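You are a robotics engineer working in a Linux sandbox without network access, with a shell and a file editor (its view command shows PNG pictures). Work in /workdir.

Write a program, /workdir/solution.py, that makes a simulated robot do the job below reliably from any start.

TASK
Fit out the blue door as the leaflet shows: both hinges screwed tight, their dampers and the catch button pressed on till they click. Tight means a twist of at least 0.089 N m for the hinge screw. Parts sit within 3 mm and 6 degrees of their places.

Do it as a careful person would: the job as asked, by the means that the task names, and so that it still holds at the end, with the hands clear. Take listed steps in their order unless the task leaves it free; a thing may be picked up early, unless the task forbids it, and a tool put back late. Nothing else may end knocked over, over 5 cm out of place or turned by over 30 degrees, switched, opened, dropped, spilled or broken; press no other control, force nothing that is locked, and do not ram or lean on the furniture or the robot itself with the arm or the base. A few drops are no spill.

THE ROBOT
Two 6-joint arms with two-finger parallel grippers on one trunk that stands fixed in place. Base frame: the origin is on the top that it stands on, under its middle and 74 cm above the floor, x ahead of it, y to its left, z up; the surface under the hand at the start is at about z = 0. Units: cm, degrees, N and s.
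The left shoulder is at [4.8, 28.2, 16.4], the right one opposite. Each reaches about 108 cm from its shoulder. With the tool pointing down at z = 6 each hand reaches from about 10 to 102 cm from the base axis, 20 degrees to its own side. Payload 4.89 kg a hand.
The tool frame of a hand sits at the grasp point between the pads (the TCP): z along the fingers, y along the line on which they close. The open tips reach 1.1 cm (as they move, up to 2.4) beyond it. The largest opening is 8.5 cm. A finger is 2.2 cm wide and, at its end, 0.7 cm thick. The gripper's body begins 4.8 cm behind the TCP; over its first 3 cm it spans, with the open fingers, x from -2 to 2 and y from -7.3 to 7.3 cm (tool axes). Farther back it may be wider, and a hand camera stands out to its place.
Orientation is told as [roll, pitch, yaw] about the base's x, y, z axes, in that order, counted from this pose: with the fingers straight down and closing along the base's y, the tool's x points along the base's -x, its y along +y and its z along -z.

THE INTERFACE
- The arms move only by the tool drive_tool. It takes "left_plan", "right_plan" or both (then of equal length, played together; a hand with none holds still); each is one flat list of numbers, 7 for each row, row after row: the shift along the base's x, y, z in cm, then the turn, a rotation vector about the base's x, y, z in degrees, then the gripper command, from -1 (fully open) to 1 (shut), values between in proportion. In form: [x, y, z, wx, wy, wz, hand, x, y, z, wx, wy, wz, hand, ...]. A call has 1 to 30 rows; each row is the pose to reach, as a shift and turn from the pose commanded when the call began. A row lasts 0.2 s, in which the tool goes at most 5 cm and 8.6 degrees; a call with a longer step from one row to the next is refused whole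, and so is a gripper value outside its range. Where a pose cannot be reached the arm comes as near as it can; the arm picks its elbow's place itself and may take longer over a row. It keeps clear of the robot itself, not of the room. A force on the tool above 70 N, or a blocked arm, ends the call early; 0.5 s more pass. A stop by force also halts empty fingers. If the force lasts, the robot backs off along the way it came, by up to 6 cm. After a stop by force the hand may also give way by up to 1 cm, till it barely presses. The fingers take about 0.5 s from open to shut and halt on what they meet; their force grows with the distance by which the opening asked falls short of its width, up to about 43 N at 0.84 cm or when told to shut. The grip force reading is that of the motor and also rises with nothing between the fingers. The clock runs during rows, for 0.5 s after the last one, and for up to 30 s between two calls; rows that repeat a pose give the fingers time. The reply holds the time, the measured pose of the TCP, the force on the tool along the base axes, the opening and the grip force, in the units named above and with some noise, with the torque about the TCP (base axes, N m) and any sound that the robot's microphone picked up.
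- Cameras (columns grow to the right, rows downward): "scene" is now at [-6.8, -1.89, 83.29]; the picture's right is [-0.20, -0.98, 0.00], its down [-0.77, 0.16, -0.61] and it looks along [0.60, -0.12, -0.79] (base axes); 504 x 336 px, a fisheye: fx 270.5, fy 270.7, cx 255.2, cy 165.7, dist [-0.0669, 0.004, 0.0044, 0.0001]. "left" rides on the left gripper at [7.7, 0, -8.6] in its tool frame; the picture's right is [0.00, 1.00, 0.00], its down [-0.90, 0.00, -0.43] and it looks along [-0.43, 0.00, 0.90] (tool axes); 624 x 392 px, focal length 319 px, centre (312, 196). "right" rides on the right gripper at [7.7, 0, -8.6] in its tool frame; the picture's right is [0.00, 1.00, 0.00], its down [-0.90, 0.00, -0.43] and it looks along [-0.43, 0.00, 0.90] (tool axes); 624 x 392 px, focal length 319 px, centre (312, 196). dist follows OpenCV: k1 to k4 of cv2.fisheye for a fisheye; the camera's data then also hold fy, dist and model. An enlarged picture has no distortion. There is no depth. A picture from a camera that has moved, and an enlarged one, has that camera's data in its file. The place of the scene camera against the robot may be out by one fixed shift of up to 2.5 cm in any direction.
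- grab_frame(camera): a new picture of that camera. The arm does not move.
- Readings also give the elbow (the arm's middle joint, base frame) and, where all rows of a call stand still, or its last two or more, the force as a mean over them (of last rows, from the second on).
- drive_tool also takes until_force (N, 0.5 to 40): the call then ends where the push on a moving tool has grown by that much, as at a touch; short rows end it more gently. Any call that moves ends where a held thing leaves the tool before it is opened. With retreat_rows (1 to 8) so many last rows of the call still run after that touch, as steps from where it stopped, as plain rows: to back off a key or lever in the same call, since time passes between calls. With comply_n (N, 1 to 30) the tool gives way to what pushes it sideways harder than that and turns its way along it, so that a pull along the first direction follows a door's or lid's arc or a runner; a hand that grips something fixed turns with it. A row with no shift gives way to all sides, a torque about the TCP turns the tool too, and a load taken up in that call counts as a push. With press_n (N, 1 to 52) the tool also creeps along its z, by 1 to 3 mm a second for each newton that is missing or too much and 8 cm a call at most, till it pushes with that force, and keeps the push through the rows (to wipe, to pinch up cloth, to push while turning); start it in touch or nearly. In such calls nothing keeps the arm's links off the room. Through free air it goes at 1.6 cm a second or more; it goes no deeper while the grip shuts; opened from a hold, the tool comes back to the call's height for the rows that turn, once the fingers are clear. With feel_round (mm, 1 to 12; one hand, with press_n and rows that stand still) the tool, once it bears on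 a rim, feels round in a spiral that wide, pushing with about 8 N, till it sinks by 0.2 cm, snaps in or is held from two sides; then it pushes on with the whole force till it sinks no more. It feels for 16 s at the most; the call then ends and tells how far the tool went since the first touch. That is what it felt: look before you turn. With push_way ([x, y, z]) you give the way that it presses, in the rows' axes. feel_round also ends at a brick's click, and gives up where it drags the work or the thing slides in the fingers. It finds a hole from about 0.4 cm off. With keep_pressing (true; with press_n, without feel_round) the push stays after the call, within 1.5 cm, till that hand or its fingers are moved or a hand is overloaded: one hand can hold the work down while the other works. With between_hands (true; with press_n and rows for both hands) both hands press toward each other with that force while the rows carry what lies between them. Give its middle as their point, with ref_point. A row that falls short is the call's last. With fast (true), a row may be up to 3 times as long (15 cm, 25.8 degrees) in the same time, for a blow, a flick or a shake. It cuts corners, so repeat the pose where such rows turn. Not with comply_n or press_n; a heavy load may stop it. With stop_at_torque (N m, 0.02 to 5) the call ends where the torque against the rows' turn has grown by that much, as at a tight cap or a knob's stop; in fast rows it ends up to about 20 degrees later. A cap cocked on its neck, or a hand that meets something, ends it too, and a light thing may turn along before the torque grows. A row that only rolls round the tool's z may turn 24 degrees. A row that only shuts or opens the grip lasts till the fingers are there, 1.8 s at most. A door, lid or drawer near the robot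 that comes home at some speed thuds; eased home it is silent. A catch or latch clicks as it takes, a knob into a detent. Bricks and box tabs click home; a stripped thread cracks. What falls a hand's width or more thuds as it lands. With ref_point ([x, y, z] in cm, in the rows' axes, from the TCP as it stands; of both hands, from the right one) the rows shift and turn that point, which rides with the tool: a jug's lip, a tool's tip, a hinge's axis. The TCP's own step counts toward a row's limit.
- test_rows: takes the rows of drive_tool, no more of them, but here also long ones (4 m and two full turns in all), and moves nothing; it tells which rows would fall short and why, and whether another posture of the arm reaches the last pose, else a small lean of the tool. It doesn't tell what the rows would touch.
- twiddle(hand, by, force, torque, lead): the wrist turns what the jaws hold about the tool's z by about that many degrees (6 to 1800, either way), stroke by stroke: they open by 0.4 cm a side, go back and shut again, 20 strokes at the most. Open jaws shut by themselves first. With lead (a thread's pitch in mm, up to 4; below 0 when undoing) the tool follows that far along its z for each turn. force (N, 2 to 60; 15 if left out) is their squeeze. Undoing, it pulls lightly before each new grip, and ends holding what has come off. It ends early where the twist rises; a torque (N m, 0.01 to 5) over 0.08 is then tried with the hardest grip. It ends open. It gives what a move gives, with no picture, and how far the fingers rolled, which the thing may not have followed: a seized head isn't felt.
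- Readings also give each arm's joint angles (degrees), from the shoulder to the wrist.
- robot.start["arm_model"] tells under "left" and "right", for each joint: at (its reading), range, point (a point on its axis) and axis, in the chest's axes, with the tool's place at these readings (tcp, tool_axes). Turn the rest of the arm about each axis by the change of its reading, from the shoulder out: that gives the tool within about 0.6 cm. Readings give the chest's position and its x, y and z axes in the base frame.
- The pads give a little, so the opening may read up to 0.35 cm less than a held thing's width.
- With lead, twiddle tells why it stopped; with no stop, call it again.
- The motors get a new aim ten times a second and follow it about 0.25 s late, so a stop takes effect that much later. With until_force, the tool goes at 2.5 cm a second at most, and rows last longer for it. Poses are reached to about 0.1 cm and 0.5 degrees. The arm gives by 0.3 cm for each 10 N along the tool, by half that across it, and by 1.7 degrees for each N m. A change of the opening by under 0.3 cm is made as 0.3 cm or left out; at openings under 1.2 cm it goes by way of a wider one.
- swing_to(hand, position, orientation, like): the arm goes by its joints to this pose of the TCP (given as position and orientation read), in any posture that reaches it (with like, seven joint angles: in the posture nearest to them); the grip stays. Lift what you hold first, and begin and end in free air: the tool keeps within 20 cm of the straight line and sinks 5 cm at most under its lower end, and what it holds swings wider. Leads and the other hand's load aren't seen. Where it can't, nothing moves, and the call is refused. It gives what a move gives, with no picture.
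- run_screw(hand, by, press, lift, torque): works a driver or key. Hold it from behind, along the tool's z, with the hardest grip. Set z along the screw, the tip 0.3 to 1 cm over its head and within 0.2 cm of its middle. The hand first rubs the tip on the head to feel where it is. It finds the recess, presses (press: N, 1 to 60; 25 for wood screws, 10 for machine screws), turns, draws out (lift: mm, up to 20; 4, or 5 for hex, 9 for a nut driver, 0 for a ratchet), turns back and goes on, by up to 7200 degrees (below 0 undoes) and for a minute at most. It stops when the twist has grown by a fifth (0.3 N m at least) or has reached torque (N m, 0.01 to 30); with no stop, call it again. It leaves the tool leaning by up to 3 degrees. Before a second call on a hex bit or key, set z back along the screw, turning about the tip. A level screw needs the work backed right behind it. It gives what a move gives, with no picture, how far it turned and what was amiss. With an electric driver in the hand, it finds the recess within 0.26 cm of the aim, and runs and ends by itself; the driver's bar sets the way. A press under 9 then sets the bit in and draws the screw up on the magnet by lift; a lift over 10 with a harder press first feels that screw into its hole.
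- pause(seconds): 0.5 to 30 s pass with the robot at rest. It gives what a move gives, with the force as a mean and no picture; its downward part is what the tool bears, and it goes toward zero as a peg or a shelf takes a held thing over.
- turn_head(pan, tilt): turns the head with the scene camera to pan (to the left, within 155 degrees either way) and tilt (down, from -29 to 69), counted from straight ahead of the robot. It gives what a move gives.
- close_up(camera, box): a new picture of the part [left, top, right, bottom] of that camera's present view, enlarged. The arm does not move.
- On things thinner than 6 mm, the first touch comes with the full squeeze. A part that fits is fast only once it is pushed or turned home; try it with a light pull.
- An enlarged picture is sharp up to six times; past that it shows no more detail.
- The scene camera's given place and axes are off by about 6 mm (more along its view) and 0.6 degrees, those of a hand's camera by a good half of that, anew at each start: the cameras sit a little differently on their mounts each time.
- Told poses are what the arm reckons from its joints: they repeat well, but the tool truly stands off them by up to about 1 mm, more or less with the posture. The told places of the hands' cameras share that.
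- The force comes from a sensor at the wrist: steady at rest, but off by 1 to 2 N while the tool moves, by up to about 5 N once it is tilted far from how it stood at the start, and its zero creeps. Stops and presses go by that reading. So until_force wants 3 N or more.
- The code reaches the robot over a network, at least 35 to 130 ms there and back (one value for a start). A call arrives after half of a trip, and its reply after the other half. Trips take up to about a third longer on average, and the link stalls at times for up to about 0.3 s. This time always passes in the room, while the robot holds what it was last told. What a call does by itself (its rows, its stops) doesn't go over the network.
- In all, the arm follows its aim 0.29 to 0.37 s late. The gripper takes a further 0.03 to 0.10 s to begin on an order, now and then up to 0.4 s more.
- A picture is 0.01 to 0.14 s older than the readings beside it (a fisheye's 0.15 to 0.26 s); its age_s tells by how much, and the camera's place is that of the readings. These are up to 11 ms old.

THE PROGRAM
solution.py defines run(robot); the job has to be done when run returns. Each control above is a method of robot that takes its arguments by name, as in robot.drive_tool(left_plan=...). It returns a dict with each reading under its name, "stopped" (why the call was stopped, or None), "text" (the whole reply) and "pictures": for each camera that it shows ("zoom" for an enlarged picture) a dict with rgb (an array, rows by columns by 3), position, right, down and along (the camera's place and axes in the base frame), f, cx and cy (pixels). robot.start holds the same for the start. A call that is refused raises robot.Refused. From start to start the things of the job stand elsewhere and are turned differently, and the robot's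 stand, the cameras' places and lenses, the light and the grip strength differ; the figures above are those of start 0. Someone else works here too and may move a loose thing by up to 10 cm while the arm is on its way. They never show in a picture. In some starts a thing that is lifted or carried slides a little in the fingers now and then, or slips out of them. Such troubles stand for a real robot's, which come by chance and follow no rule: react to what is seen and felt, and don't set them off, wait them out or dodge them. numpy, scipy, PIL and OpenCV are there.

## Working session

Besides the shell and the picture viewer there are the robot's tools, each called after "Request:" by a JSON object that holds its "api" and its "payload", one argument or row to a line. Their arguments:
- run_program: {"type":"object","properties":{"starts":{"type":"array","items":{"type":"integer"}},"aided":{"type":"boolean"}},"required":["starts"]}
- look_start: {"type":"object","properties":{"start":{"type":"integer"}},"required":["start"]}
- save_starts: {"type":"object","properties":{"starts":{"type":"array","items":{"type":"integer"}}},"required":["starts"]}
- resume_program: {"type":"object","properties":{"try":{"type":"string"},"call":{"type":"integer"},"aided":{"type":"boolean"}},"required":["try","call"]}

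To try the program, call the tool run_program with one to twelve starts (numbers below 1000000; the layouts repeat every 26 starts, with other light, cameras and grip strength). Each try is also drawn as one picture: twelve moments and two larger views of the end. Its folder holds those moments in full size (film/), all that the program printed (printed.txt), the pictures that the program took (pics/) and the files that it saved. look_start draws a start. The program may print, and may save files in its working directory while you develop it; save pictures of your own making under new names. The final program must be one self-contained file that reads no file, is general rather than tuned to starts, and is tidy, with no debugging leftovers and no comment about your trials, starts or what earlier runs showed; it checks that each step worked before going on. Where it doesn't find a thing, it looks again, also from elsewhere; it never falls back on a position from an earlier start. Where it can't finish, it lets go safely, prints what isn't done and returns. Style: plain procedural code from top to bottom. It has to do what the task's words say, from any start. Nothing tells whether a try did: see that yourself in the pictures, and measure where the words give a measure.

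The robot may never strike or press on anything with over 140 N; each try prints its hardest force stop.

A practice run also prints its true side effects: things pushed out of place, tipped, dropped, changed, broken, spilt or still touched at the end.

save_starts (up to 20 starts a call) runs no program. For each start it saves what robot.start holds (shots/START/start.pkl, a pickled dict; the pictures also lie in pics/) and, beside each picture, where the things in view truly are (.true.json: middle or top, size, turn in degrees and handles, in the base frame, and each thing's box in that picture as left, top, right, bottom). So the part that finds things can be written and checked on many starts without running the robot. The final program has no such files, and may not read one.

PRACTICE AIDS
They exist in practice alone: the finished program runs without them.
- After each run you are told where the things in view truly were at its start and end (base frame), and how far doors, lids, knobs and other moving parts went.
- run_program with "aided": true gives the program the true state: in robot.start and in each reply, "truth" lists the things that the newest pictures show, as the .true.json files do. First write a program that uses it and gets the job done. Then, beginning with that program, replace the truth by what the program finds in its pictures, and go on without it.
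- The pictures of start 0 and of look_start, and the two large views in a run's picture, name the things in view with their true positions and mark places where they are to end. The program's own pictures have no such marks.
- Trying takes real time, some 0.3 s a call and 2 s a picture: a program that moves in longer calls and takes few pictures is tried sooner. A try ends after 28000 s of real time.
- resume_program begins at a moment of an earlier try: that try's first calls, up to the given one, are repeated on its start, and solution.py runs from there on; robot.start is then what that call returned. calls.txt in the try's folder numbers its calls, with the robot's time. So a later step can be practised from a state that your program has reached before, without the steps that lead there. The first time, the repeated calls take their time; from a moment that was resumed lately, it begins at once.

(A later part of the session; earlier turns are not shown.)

```bash
cd /workdir; grep -nvE "^[0-9]+ " runs/041_start1/log.txt | sed -n 28,140p | cut -c1-260
```

```text
82:located screw [ 42.655 -40.269   1.257] from [ 42.4 -40.    1.2] tilt 79.0 share 0.4629573501951068
83:track screw board [0.011 0.029 0.   ] 0.01 share 0.54612789177945
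84:cand screw [ 44.  -23.8] 0.59006983
88:located screw [ 43.716 -24.157   1.257] from [ 44.  -23.8   1.2] tilt 79.0 share 0.4978467773249512
89:track screw board [-0.    -0.084  0.   ] 0.02 share 0.33608522774970495
90:cand screw [ 45.  -32.8] 0.43252838
94:located screw [ 44.978 -32.776   1.761] from [ 45.  -32.8   1.2] tilt 2.0 share 0.42553868775108367
95:track screw board [-0.022 -0.     0.   ] 0.03 share 0.6448337466969841
96:cand screw [37.8 -2. ] 0.31046715
101:located screw [36.877 -2.822  1.305] from [37.8 -2.   2.5] tilt 26.0 share 0.23780417475986595
102:cand screw [37.8 -3.8] 0.26616678
106:located screw [36.958 -4.301  1.352] from [37.8 -3.8  2.5] tilt 24.0 share 0.28439825939912133
107:cand screw [ 37.6 -10. ] 0.23389024
112:located screw [ 37.026 -10.669   1.749] from [ 37.6 -10.    2.5] tilt 26.0 share 0.2771381783121369
113:cand screw [ 37.6 -11.8] 0.23966508
117:located screw [ 36.993 -10.816   1.634] from [ 37.6 -11.8   2.5] tilt 1.0 share 0.2498088313204056
122:located hinge [21.429 30.202  1.632] from [21.439 30.203  1.616] tilt 27.0 share 0.6961381990258755
123:PLAN hinge {'cost': -1.42, 'contact': [-0.0, 0.0, 2.0], 'width': 1.4, 'opening': 2.4, 'up': [-0.07, -0.06, 1.0], 'rough': False, 'gap': 0.6, 'hand': 'left', 'direct': False} 20.611546435356704
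127:hover [ 0.05  -0.037  0.   ] 0.21090710861202597 share 0.7066713607612874
133:
141:located hinge [31.994 -0.759  2.799] from [31.968 -0.838  2.843] tilt 18.0 share 0.6936636380803479
142:PLAN hinge {'cost': -1.62, 'contact': [-0.0, -0.0, 2.0], 'width': 1.4, 'opening': 2.4, 'up': [0.0, -0.0, 1.0], 'rough': False, 'gap': 0.6, 'hand': 'left', 'direct': True} 0.059280604841481135
145:hover [-0.018  0.009  0.   ] 0.015983914841685754 share 0.7207690085891748
151:track door [ 0.004 -0.032  0.   ] -0.12 share 0.7656111222551021
152:load hinge [-0.014 -0.008  0.015] [-0.133 -0.158  0.145] share 0.7087729551308913
156:entry [ 0.022 -0.02   0.008]
164:track door [0.019 0.012 0.   ] 0.08 share 0.4749432148888401
165:measured hinge [ 0.016 -0.014  0.037] [-0.108 -0.312 -0.07 ] share 0.6198177026908372
169:located hinge [27.954 16.944  1.865] from [27.95  16.951  1.885] tilt 18.0 share 0.6347237814506234
170:PLAN hinge {'cost': -0.72, 'contact': [0.0, -0.0, 2.3], 'width': 1.4, 'opening': 2.4, 'up': [-0.0, -0.0, 1.0], 'rough': False, 'gap': 0.6, 'hand': 'left', 'direct': True} 0.02238871816050285
172:SETBACK take
176:located hinge [27.946 16.958  1.859] from [27.954 16.944  1.865] tilt 18.0 share 0.6567180121941382
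177:PLAN hinge {'cost': -0.72, 'contact': [-0.0, -0.0, 2.3], 'width': 1.4, 'opening': 2.4, 'up': [0.0, 0.0, 1.0], 'rough': False, 'gap': 0.6, 'hand': 'left', 'direct': True} 0.040674364846378756
180:hover [-0.029 -0.018  0.   ] 0.4466252156229559 share 0.6212957438596395
188:track door [-0.104 -0.066  0.   ] -0.15 share 0.6841092559397425
189:load hinge [-0.003 -0.    -0.013] [-0.13   0.201  0.223] share 0.5962884838553808
194:entry [0.027 0.011 0.074]
200:track door [ 0.075 -0.044  0.   ] -0.01 share 0.4859246215862586
201:measured hinge [-0.037  0.012  0.098] [-0.38  -0.161  0.006] share 0.6352653073719714
207:located screw [ 44.972 -32.783   1.791] from [ 44.978 -32.776   1.761] tilt 2.0 share 0.5149015897990908
208:track screw board [ 0. -0.  0.] -0.05 share 0.7604413466661378
209:PLAN screw {'cost': -1.62, 'contact': [-0.0, 0.0, 2.18], 'width': 0.88, 'opening': 1.88, 'up': [0.0, -0.04, 1.0], 'rough': False, 'gap': 0.6, 'hand': 'right', 'direct': True} 2.158896772184271
212:hover [0.005 0.007 0.   ] 0.03679809741626199 share 0.6590636870582296
219:track door [-0.069  0.07   0.   ] 0.14 share 0.5467218659317084
220:load screw [ 0.01  -0.008  0.006] [-0.221  0.148 -0.001] share 0.44697098492359855
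221:load slid screw [-0.218 -0.041  0.369] [3.049 1.784 0.455] share 0.5594655796705545
222:load slid screw [ 0.018 -0.03  -0.003] [ 3.088  1.01  -0.115] share 0.5713163355507798
228:entry [-0.101  0.041 -0.003]
234:track door [-0.09   0.026  0.   ] 0.09 share 0.3846121285733052
235:measured screw [0.023 0.001 1.032] [ 0.81   0.658 -0.108] share 0.508240584610702
240:track door [ 0.005 -0.001  0.   ] -0.11 share 0.37529112606505777
241:measured screw [0.019 0.002 1.035] [ 0.132  0.531 -0.085] share 0.5265915129656417
246:track door [-0. -0.  0.] 0.12 share 0.3853580718757818
247:measured screw [ 0.012 -0.001  1.043] [-0.137 -0.344 -0.068] share 0.4981221436683953
252:track door [0.011 0.017 0.   ] -0.08 share 0.3986146461040396
253:measured screw [0.006 0.002 1.025] [-0.313 -0.18  -0.051] share 0.5118930426620736
258:track door [-0.001  0.002  0.   ] -0.01 share 0.3246323517618403
259:measured screw [ 0.012 -0.009  1.025] [0.41  0.017 0.1  ] share 0.3822001223142177
261:SETBACK fast
266:located screw [45.599  4.202  2.635] from [45.628  4.24   2.655] tilt 1.0 share 0.6602945584599452
267:PLAN screw {'cost': -1.62, 'contact': [0.0, 0.0, 2.18], 'width': 0.88, 'opening': 1.88, 'up': [0.0, 0.01, 1.0], 'rough': False, 'gap': 0.6, 'hand': 'left', 'direct': True} 0.4563960831592488
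270:hover [ 0.015 -0.011  0.   ] 0.020286131560912194 share 0.65268562904575
277:track door [ 0.013 -0.045  0.   ] -0.35 share 0.038369392329534686
292:door 0.82768404
293:leaflet 0.9274937
294:driver 0.7916194
295:board 0.8296182
296:dict_keys(['hinge board', 'screw board']) [np.float64(0.17439514831688682), np.float64(0.7283847696785062)]
297:board 0.5696967
298:dict_keys(['hinge board']) [np.float64(0.774845218719292)]
301:track door [-0.079 -0.116  0.   ] -0.17 share 0.07692823475627969
315:door 0.88662267
316:leaflet 0.8999616
317:driver 0.80875784
318:board 0.8373451
319:dict_keys(['hinge board', 'screw board']) [np.float64(0.20939577761426867), np.float64(0.7624257645601844)]
320:board 0.5831974
321:dict_keys(['hinge board']) [np.float64(0.749848173167761)]
324:track door [-0.01  -0.275  0.   ] -0.41 share 0.07186696748686663
338:door 0.8655115
339:leaflet 0.8999883
340:driver 0.7862024
341:board 0.8463713
342:dict_keys(['hinge board', 'screw board']) [np.float64(0.21116650435525303), np.float64(0.7481954941676032)]
343:board 0.61549795
344:dict_keys(['hinge board']) [np.float64(0.7451402949193042)]
348:located screw [ 43.65  -25.34    1.257] from [ 43.716 -24.157   1.257] tilt 79.0 share 0.5132106771441987
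353:located screw [ 43.679 -25.332   1.257] from [ 43.65  -25.34    1.257] tilt 79.0 share 0.40058139972445983
354:track screw board [-0.002 -0.056  0.   ] 0.09 share 0.707792563776801
355:PLAN screw {'cost': -0.03, 'contact': [-0.85, -0.0, 2.18], 'width': 0.88, 'opening': 1.88, 'up': [0.0, 0.0, 1.0], 'rough': False, 'gap': 0.33, 'hand': 'right', 'direct': True} 59.99999999999999
358:hover [-0.023 -0.049  0.   ] 0.4981578732455588 share 0.631705534810488
366:track door [-0.148 -0.318  0.   ] 0.51 share 0.13648969329129057
382:door 0.8276081
383:leaflet 0.91362405
384:driver 0.8111416
385:board 0.8308902
386:dict_keys(['hinge board', 'screw board']) [np.float64(0.1798838185856221), np.float64(0.7433712015691646)]
387:board 0.54976225
388:dict_keys(['hinge board']) [np.float64(0.7542598673212577)]
391:track door [-0.025 -0.368  0.   ] -0.43 share 0.07019454634604178
407:door 0.88286203
408:leaflet 0.9017146
409:driver 0.80980724
410:board 0.84194756
411:dict_keys(['hinge board', 'screw board']) [np.float64(0.2122262733612821), np.float64(0.7488945521221413)]
412:board 0.58106065
413:dict_keys(['hinge board']) [np.float64(0.7411020603472082)]
415:track door [-0.036 -0.134  0.   ] -0.39 share 0.06289687247357087
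431:door 0.8673494
432:leaflet 0.9026529
433:driver 0.77531725
434:board 0.84831774
435:dict_keys(['hinge board', 'screw board']) [np.float64(0.21005304789755241), np.float64(0.6877227004419636)]
```

View /workdir/runs/041_start1/film.png

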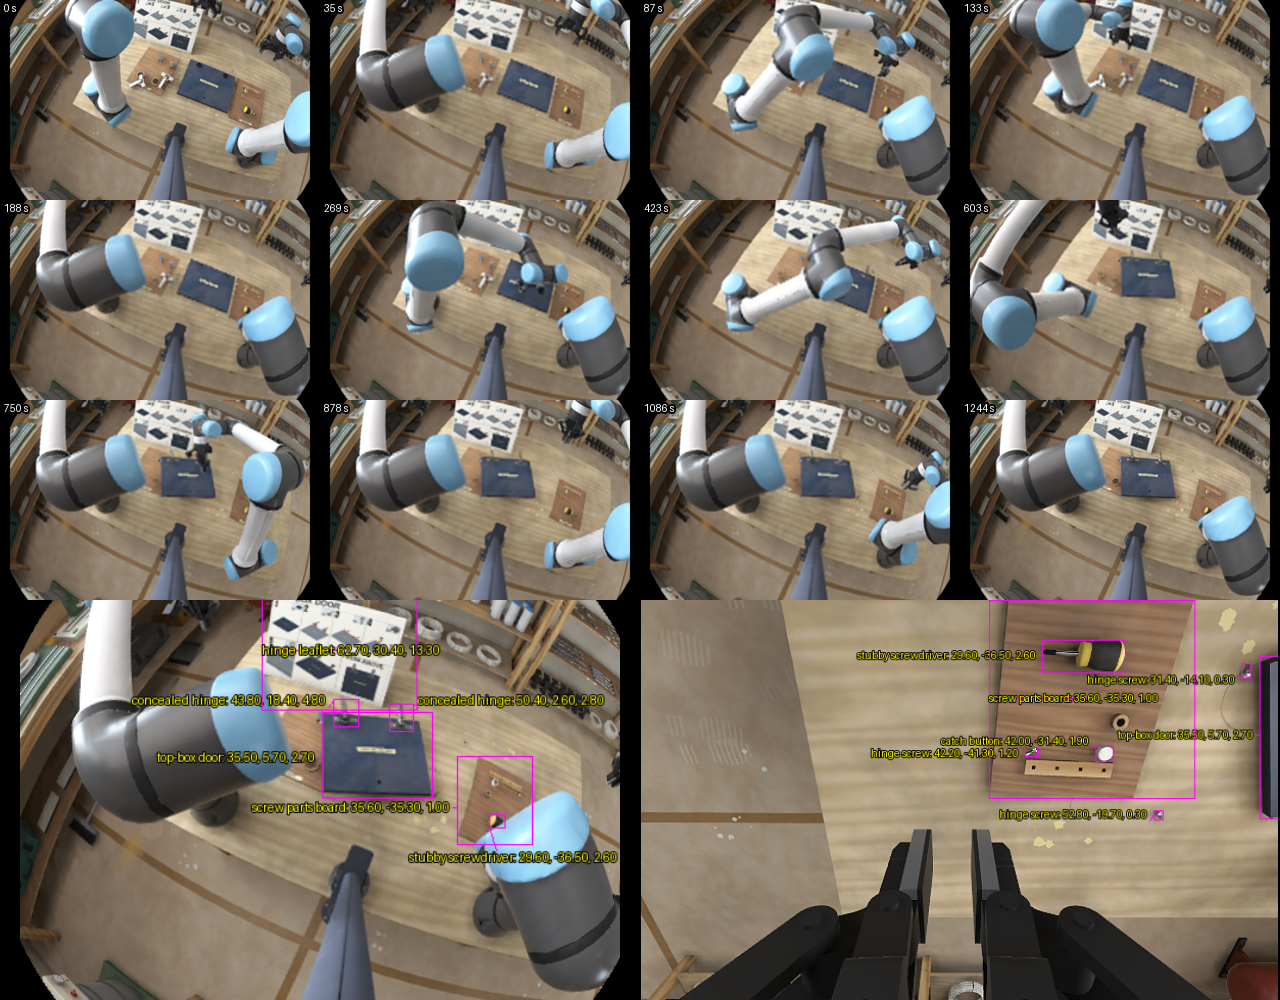

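```bash
cd /workdir; sed -n '171,172p;213,240p;268,277p' runs/041_start1/log.txt | cut -c1-330; sed -n 1,12p runs/041_start1/log.txt | cut -c1-200; grep -n "test_rows" runs/041_start1/calls.txt | wc -l; sed -n 395,425p runs/041_start1/calls.txt | cut -c1-150
```

```text
285 take_hinge l t 347.9 n 3  p [38.88 11.53 12.97] o [-0.1, 34.2, -0.3] F [-1.3, 0.2, -0.8] Tq [-0.06, -0.11, -0.01] w 2.47 g 0.0 J [ 19  15   0 104  86  79  16] |  left joints allow a turn about the tool's z of: [190.0, -160.0]
SETBACK take
354 take_screw r t 452.2 n 3  p [ 44.98 -32.98   6.4 ] o [2.0, 0.0, -0.4] F [0.6, -0.1, 0.7] Tq [0.01, 0.1, 0.02] w 1.94 g 0.0 J [ -8   1   0 136 136  88  -7] |  right joints allow a turn about the tool's z of: [180.0, -160.0]
355 take_screw r t 453.3 n 2  p [ 44.96 -32.9    6.28] o [2.0, 0.0, 0.1] F [0.7, 0.5, 0.3] Tq [-0.07, 0.13, 0.0] w 1.94 g 0.1 J [ -8   1   0 136 136  88  -8] |  right joints allow a turn about the tool's z of: [180.0, -160.0]
356 take_screw r t 457.5 n 18 {'until_force': 5} p [ 44.99 -32.81   4.49] o [2.0, 0.0, 0.1] F [0.3, -0.2, 0.6] Tq [0.03, 0.08, 0.0] w 1.94 g 0.0 J [ -8   3   0 137 140  88  -8] |  right joints allow a turn about the tool's z of: [180.0, -160.0]
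357 take_screw r t 459.0 n 3  p [ 44.99 -32.81   4.51] o [2.0, 0.0, 0.1] F [0.6, -0.2, 0.3] Tq [0.06, 0.1, 0.01] w 0.91 g 45.8 J [ -8   3   0 137 140  88  -8] |  right joints allow a turn about the tool's z of: [180.0, -160.0]
358 take_screw r t 460.5 n 4  p [ 45.   -32.9    7.03] o [2.0, 0.0, 0.1] F [0.1, -0.1, -0.3] Tq [0.02, 0.03, 0.01] w 0.91 g 45.7 J [ -8   0   0 135 135  88  -8] |  right joints allow a turn about the tool's z of: [180.0, -160.0]
360 set_screw r t 464.1 n 14  p [45.71  0.68  8.87] o [0.1, -0.5, -90.1] F [0.8, -1.1, 0.2] Tq [0.16, 0.11, 0.0] w 0.91 g 45.7 J [ 34  21   0 105 126  90 124] |  right joints allow a turn about the tool's z of: [50.0, -300.0]
track door [-0.069  0.07   0.   ] 0.14 share 0.5467218659317084
load screw [ 0.01  -0.008  0.006] [-0.221  0.148 -0.001] share 0.44697098492359855
load slid screw [-0.218 -0.041  0.369] [3.049 1.784 0.455] share 0.5594655796705545
load slid screw [ 0.018 -0.03  -0.003] [ 3.088  1.01  -0.115] share 0.5713163355507798
363 set_screw r t 466.3 n 4  p [45.59  4.32  8.39] o [3.2, -1.8, -90.1] F [-0.1, 0.0, 0.6] Tq [-0.01, -0.02, 0.0] w 0.91 g 46.0 J [ 38  24   0 102 127  93 128] |  right joints allow a turn about the tool's z of: [40.0, -300.0]
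364 set_screw r t 467.7 n 4  p [45.61  4.32  5.92] o [3.2, -1.8, -90.1] F [0.8, -0.6, 0.5] Tq [0.09, 0.14, 0.02] w 0.91 g 45.5 J [ 38  26   0 103 131  93 128] |  right joints allow a turn about the tool's z of: [40.0, -300.0]
365 set_screw r t 468.8 n 2  p [45.66  4.2   5.82] o [2.6, -1.6, -90.1] F [-0.1, -0.6, 0.8] Tq [0.08, 0.01, 0.02] w 0.91 g 45.4 J [ 38  26   0 103 130  93 128] |  right joints allow a turn about the tool's z of: [40.0, -300.0]
366 set_screw r t 469.9 n 2  p [45.49  4.29  5.91] o [3.2, -1.8, -90.6] F [0.5, -0.4, 0.3] Tq [0.06, 0.09, -0.01] w 0.91 g 46.0 J [ 38  26   0 103 131  94 129] |  right joints allow a turn about the tool's z of: [40.0, -300.0]
367 set_screw r t 471.8 n 10 {'until_force': 6} p [45.5   4.29  5.37] o [3.2, -1.8, -90.6] F [0.4, 0.2, 0.0] Tq [0.04, 0.12, 0.02] w 0.87 g 45.5 J [ 38  27   0 103 131  93 129] | stopped in row 7 (right hand): the force on the tool changed by as much as was asked; the commanded pose now lies on the row's line, as far along as th
entry [-0.101  0.041 -0.003]
368 set_screw r t 473.3 n 3  p [45.6   4.29  5.34] o [3.2, -1.8, -90.6] F [0.6, -0.5, 0.8] Tq [0.08, 0.09, 0.02] w 1.56 g 0.0 J [ 38  27   0 103 131  93 129] |  right joints allow a turn about the tool's z of: [40.0, -300.0]
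369 set_screw r t 474.8 n 4  p [45.59  4.32  8.37] o [3.2, -1.8, -90.6] F [0.4, -0.3, -0.3] Tq [0.05, 0.07, 0.02] w 1.56 g 0.0 J [ 38  24   0 102 127  93 129] |  right joints allow a turn about the tool's z of: [40.0, -300.0]
371 check_screw r t 476.3 n 4  p [49.7   2.64 13.66] o [0.0, -11.7, -90.3] F [0.2, -0.2, -0.2] Tq [-0.03, 0.01, -0.02] w 1.56 g 0.1 J [ 37  26   0  87 107  99 128] |  right joints allow a turn about the tool's z of: [40.0, -300.0]
374 check_screw r t 478.3 n 6  p [36.65 -1.45 10.65] o [0.0, 11.7, -90.4] F [0.6, -0.2, -0.5] Tq [0.06, 0.12, 0.04] w 1.56 g 0.1 J [ 33   7   0 123 137  80 124] |  right joints allow a turn about the tool's z of: [50.0, -290.0]
377 check_screw r t 480.4 n 6  p [49.86 -4.81  9.29] o [0.0, 34.1, -90.6] F [0.0, -0.1, -1.1] Tq [0.1, 0.07, -0.01] w 1.56 g 0.1 J [ 13  16   0 122 148  57 106] |  right joints allow a turn about the tool's z of: [70.0, -280.0]
track door [-0.09   0.026  0.   ] 0.09 share 0.3846121285733052
measured screw [0.023 0.001 1.032] [ 0.81   0.658 -0.108] share 0.508240584610702
379 run r t 482.5 n 3  p [49.85 -4.8   9.29] o [0.1, 34.1, -90.6] F [-0.3, -0.1, -1.1] Tq [0.1, 0.03, -0.03] w 1.56 g 0.0 J [ 13  16   0 122 148  57 106] |  right joints allow a turn about the tool's z of: [70.0, -280.0]
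391 check_screw r t 485.9 n 8  p [49.82  2.66 13.67] o [0.0, -11.5, -90.7] F [1.4, -0.9, 0.5] Tq [0.14, 0.19, -0.04] w 1.56 g 0.1 J [ 37  27   0  87 107  99 128] |  right joints allow a turn about the tool's z of: [40.0, -300.0]
394 check_screw r t 487.9 n 6  p [36.6  -1.41 10.66] o [0.0, 11.7, -90.7] F [0.0, -0.5, -0.1] Tq [0.07, 0.03, -0.02] w 1.56 g 0.1 J [ 33   7   0 123 137  80 124] |  right joints allow a turn about the tool's z of: [50.0, -290.0]
397 check_screw r t 490.0 n 6  p [49.88 -4.79  9.23] o [0.1, 34.3, -90.4] F [-0.5, 0.3, -0.8] Tq [0.03, 0.02, -0.05] w 1.56 g 0.0 J [ 13  17   0 122 148  57 106] |  right joints allow a turn about the tool's z of: [70.0, -280.0]
track door [ 0.005 -0.001  0.   ] -0.11 share 0.37529112606505777
481 take_screw l t 568.9 n 3  p [53.17  7.83 12.15] o [0.0, -2.4, 90.1] F [0.8, -1.0, 0.3] Tq [0.12, 0.09, 0.02] w 1.86 g 0.1 J [ 24  19   0 102 120  92 114] |  left joints allow a turn about the tool's z of: [280.0, -60.0]
483 take_screw l t 572.4 n 14  p [45.6   4.24  7.82] o [-0.3, -0.2, 0.2] F [0.5, -0.7, 0.0] Tq [0.1, 0.06, 0.01] w 1.86 g 0.1 J [ 29  17   0 112 130  90  30] |  left joints allow a turn about the tool's z of: [200.0, -140.0]
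hover [ 0.015 -0.011  0.   ] 0.020286131560912194 share 0.65268562904575
485 take_screw l t 573.8 n 3  p [45.6   4.24  7.09] o [-0.3, -0.2, 0.3] F [0.9, -0.5, 0.1] Tq [0.07, 0.1, 0.02] w 1.86 g 0.0 J [ 29  18   0 113 131  90  30] |  left joints allow a turn about the tool's z of: [200.0, -140.0]
486 take_screw l t 574.9 n 2  p [45.62  4.24  7.2 ] o [-0.5, 0.3, -0.2] F [1.0, -0.4, 0.2] Tq [0.04, 0.12, 0.02] w 1.86 g 0.0 J [ 29  18   0 112 130  90  29] |  left joints allow a turn about the tool's z of: [200.0, -140.0]
487 take_screw l t 579.2 n 18 {'until_force': 5} p [45.65  4.16  5.38] o [-0.4, 0.3, -0.2] F [0.6, -0.6, 0.6] Tq [0.08, 0.07, 0.02] w 1.86 g 0.1 J [ 29  20   0 113 133  90  29] |  left joints allow a turn about the tool's z of: [200.0, -140.0]
488 take_screw l t 581.0 n 3  p [45.64  4.22  5.38] o [-0.3, 0.3, -0.2] F [-0.2, 1.9, 1.1] Tq [0.15, 0.1, 0.01] w 0.87 g 45.6 J [ 29  20   0 113 133  90  29] |  left joints allow a turn about the tool's z of: [200.0, -140.0]
489 take_screw l t 582.5 n 4  p [45.63  4.2   7.91] o [-0.4, 0.4, -0.2] F [-0.2, -2.3, -7.1] Tq [0.13, 0.19, 0.01] w 0.87 g 45.8 J [ 29  17   0 112 129  90  29] |  left joints allow a turn about the tool's z of: [200.0, -140.0]
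491 set_screw l t 586.1 n 14  p [45.66  0.82  9.01] o [0.2, -0.4, -90.9] F [2.2, 2.3, -5.8] Tq [0.12, 0.1, 0.01] w 0.84 g 45.5 J [ 32  19   0 107 127  90 -58] |  left joints allow a turn about the tool's z of: [110.0, -230.0]
track door [ 0.013 -0.045  0.   ] -0.35 share 0.038369392329534686
1  l t 1.5 n 4  p [55.52  7.39 36.95] o [-0.1, 0.0, 0.1] F [0.2, 0.0, 0.0] Tq [0.0, 0.03, -0.01] w 8.51 g 0.1 J [22 13  0 72 85 90 22] |  left joints allow a turn about the tool's z of: [190.0, -150.0
2  r t 3.8 n 8  p [ 53.13 -31.54  37.06] o [0.0, 0.0, 0.0] F [0.7, 0.8, -0.8] Tq [-0.11, 0.13, 0.01] w 8.51 g 0.1 J [-4 -4  0 90 86 90 -4] |  right joints allow a turn about the tool's z of: [170.0, -
4 over r t 6.3 n 9  p [ 36.01 -51.99  36.96] o [0.0, 0.0, 0.0] F [1.1, 1.0, -0.4] Tq [-0.15, 0.18, 0.0] w 8.51 g 0.1 J [-43 -28   0 107  79  90 -44] |  right joints allow a turn about the tool's z of:
6 over l t 9.7 n 13  p [30.82 42.   35.99] o [-0.2, 11.4, 0.1] F [-0.5, 0.0, 0.6] Tq [0.0, -0.09, -0.01] w 8.51 g 0.0 J [-27 -31   0 108  67  95 -26] |  left joints allow a turn about the tool's z of:
9 over l t 11.7 n 6  p [45.82 41.98 35.96] o [-0.1, 11.4, 0.1] F [-1.2, 0.0, 0.3] Tq [0.0, -0.16, -0.01] w 8.51 g 0.0 J [-18  -9   0  94  74  93 -17] |  left joints allow a turn about the tool's z of:
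12 over l t 13.7 n 6  p [60.82 41.97 36.  ] o [-0.1, 11.4, 0.1] F [-1.1, 0.2, 0.5] Tq [-0.03, -0.16, 0.0] w 8.51 g 0.2 J [-13  12   0  72  73  92 -13] |  left joints allow a turn about the tool's z of
15 over l t 16.5 n 10  p [60.76 13.97 36.02] o [-0.2, 11.4, 0.1] F [-0.5, 0.7, 0.1] Tq [-0.11, -0.07, 0.01] w 8.51 g 0.1 J [13 22  0 60 70 87 13] |  left joints allow a turn about the tool's z of: [18
18 over l t 18.5 n 6  p [45.84 13.97 36.04] o [-0.2, 11.3, 0.1] F [-0.3, 0.0, 0.1] Tq [0.01, -0.04, -0.01] w 8.51 g 0.0 J [17  3  0 83 75 86 17] |  left joints allow a turn about the tool's z of: [190
21 over l t 20.5 n 6  p [30.8  14.01 36.03] o [-0.2, 11.4, 0.1] F [-0.3, 0.4, -0.1] Tq [-0.05, -0.04, 0.0] w 8.51 g 0.0 J [ 24 -14   0  98  74  85  24] |  left joints allow a turn about the tool's z o
24 over l t 23.7 n 12  p [36.02 52.   37.04] o [0.0, 0.0, -0.2] F [0.1, 0.1, 0.0] Tq [-0.02, 0.02, -0.01] w 8.51 g 0.1 J [-44 -28   0 107  79  90 -44] |  left joints allow a turn about the tool's z of
26 over r t 25.5 n 5  p [ 30.78 -42.01  36.04] o [0.0, 11.3, 0.0] F [-0.6, 0.7, -0.3] Tq [-0.1, -0.06, 0.02] w 8.51 g 0.1 J [-27 -31   0 108  67  95 -26] |  right joints allow a turn about the tool's 
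29 over r t 27.5 n 6  p [ 45.84 -41.94  36.03] o [0.0, 11.3, 0.0] F [-0.8, 1.0, -0.3] Tq [-0.17, -0.08, 0.03] w 8.51 g 0.1 J [-17  -9   0  94  74  93 -17] |  right joints allow a turn about the tool's
399
395 488.0 s close_up
396 488.1 s test_rows
397 490.0 s drive_tool
398 490.0 s close_up
399 492.1 s drive_tool
400 492.3 s test_rows
401 492.3 s test_rows
402 492.4 s test_rows
403 492.5 s test_rows
404 492.6 s test_rows
405 492.7 s test_rows
406 492.8 s test_rows
407 492.9 s test_rows
408 492.9 s test_rows
409 493.0 s test_rows
410 493.1 s test_rows
411 495.4 s drive_tool
412 495.4 s close_up
413 495.5 s test_rows
414 497.4 s drive_tool
415 497.4 s close_up
416 497.5 s test_rows
417 499.4 s drive_tool
418 499.5 s close_up
419 501.6 s drive_tool
420 501.7 s test_rows
421 501.8 s test_rows
422 501.9 s test_rows
423 501.9 s test_rows
424 502.0 s test_rows
425 502.2 s test_rows
```

```bash
cd /workdir; ls; ls src dev runs | head -120; wc -l src/*.py
```

```text
__pycache__
data
dev
pics
runs
shots
solution.py
src
start0
dev:
arm.py
build.sh
c1.py
calib1.py
calib2.py
calib3.py
calib4.py
cals.pkl
dbg.py
devhooks.py
e1.py
e10.py
e11.py
e12.py
e13.py
e14.py
e15.py
e16.py
e17.py
e2.py
e3.py
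e4.py
e5.py
e6.py
e7.py
e8.py
e9.py
hooks.py
lib.py
lib0.py
m2.py
m3.py
m_hinge.py
meas.py
models.py
mont.py
planlib.py
s1.py
show.py
t.py
t_cand.py
t_fixed.py
t_loc.py
t_ov.py
t_plan.py
truthall.py
vis.py
work0.py

runs:
003_start0
004_start0
005_start26
005_start27
005_start28
005_start29
005_start30
005_start31
005_start32
005_start33
005_start34
005_start35
005_start36
005_start37
006_start38
006_start39
006_start40
006_start41
006_start42
006_start43
006_start44
006_start45
006_start46
006_start47
006_start48
006_start49
007_start50
007_start51
008_start0
009_start0
009_start10
009_start3
010_start0
010_start3
010_start8
011_start0
012_start1
013_start1
014_start1
015_start1
016_start1
017_start1
018_start1
019_start1
020_start1
021_start1
022_start1
023_start1
024_start1
025_start0
025_start10
025_start11
025_start12
025_start2
025_start3
025_start4
025_start5
025_start6
025_start7
025_start8
025_start9
026_start1
027_start1
028_start1
029_start1
030_start1
031_start1
032_start1
033_start1
  270 src/1vis.py
   47 src/2models.py
  325 src/3arm.py
  108 src/4look.py
  132 src/5find.py
   65 src/6locate.py
  122 src/7grip.py
  386 src/8job.py
 1455 total
```

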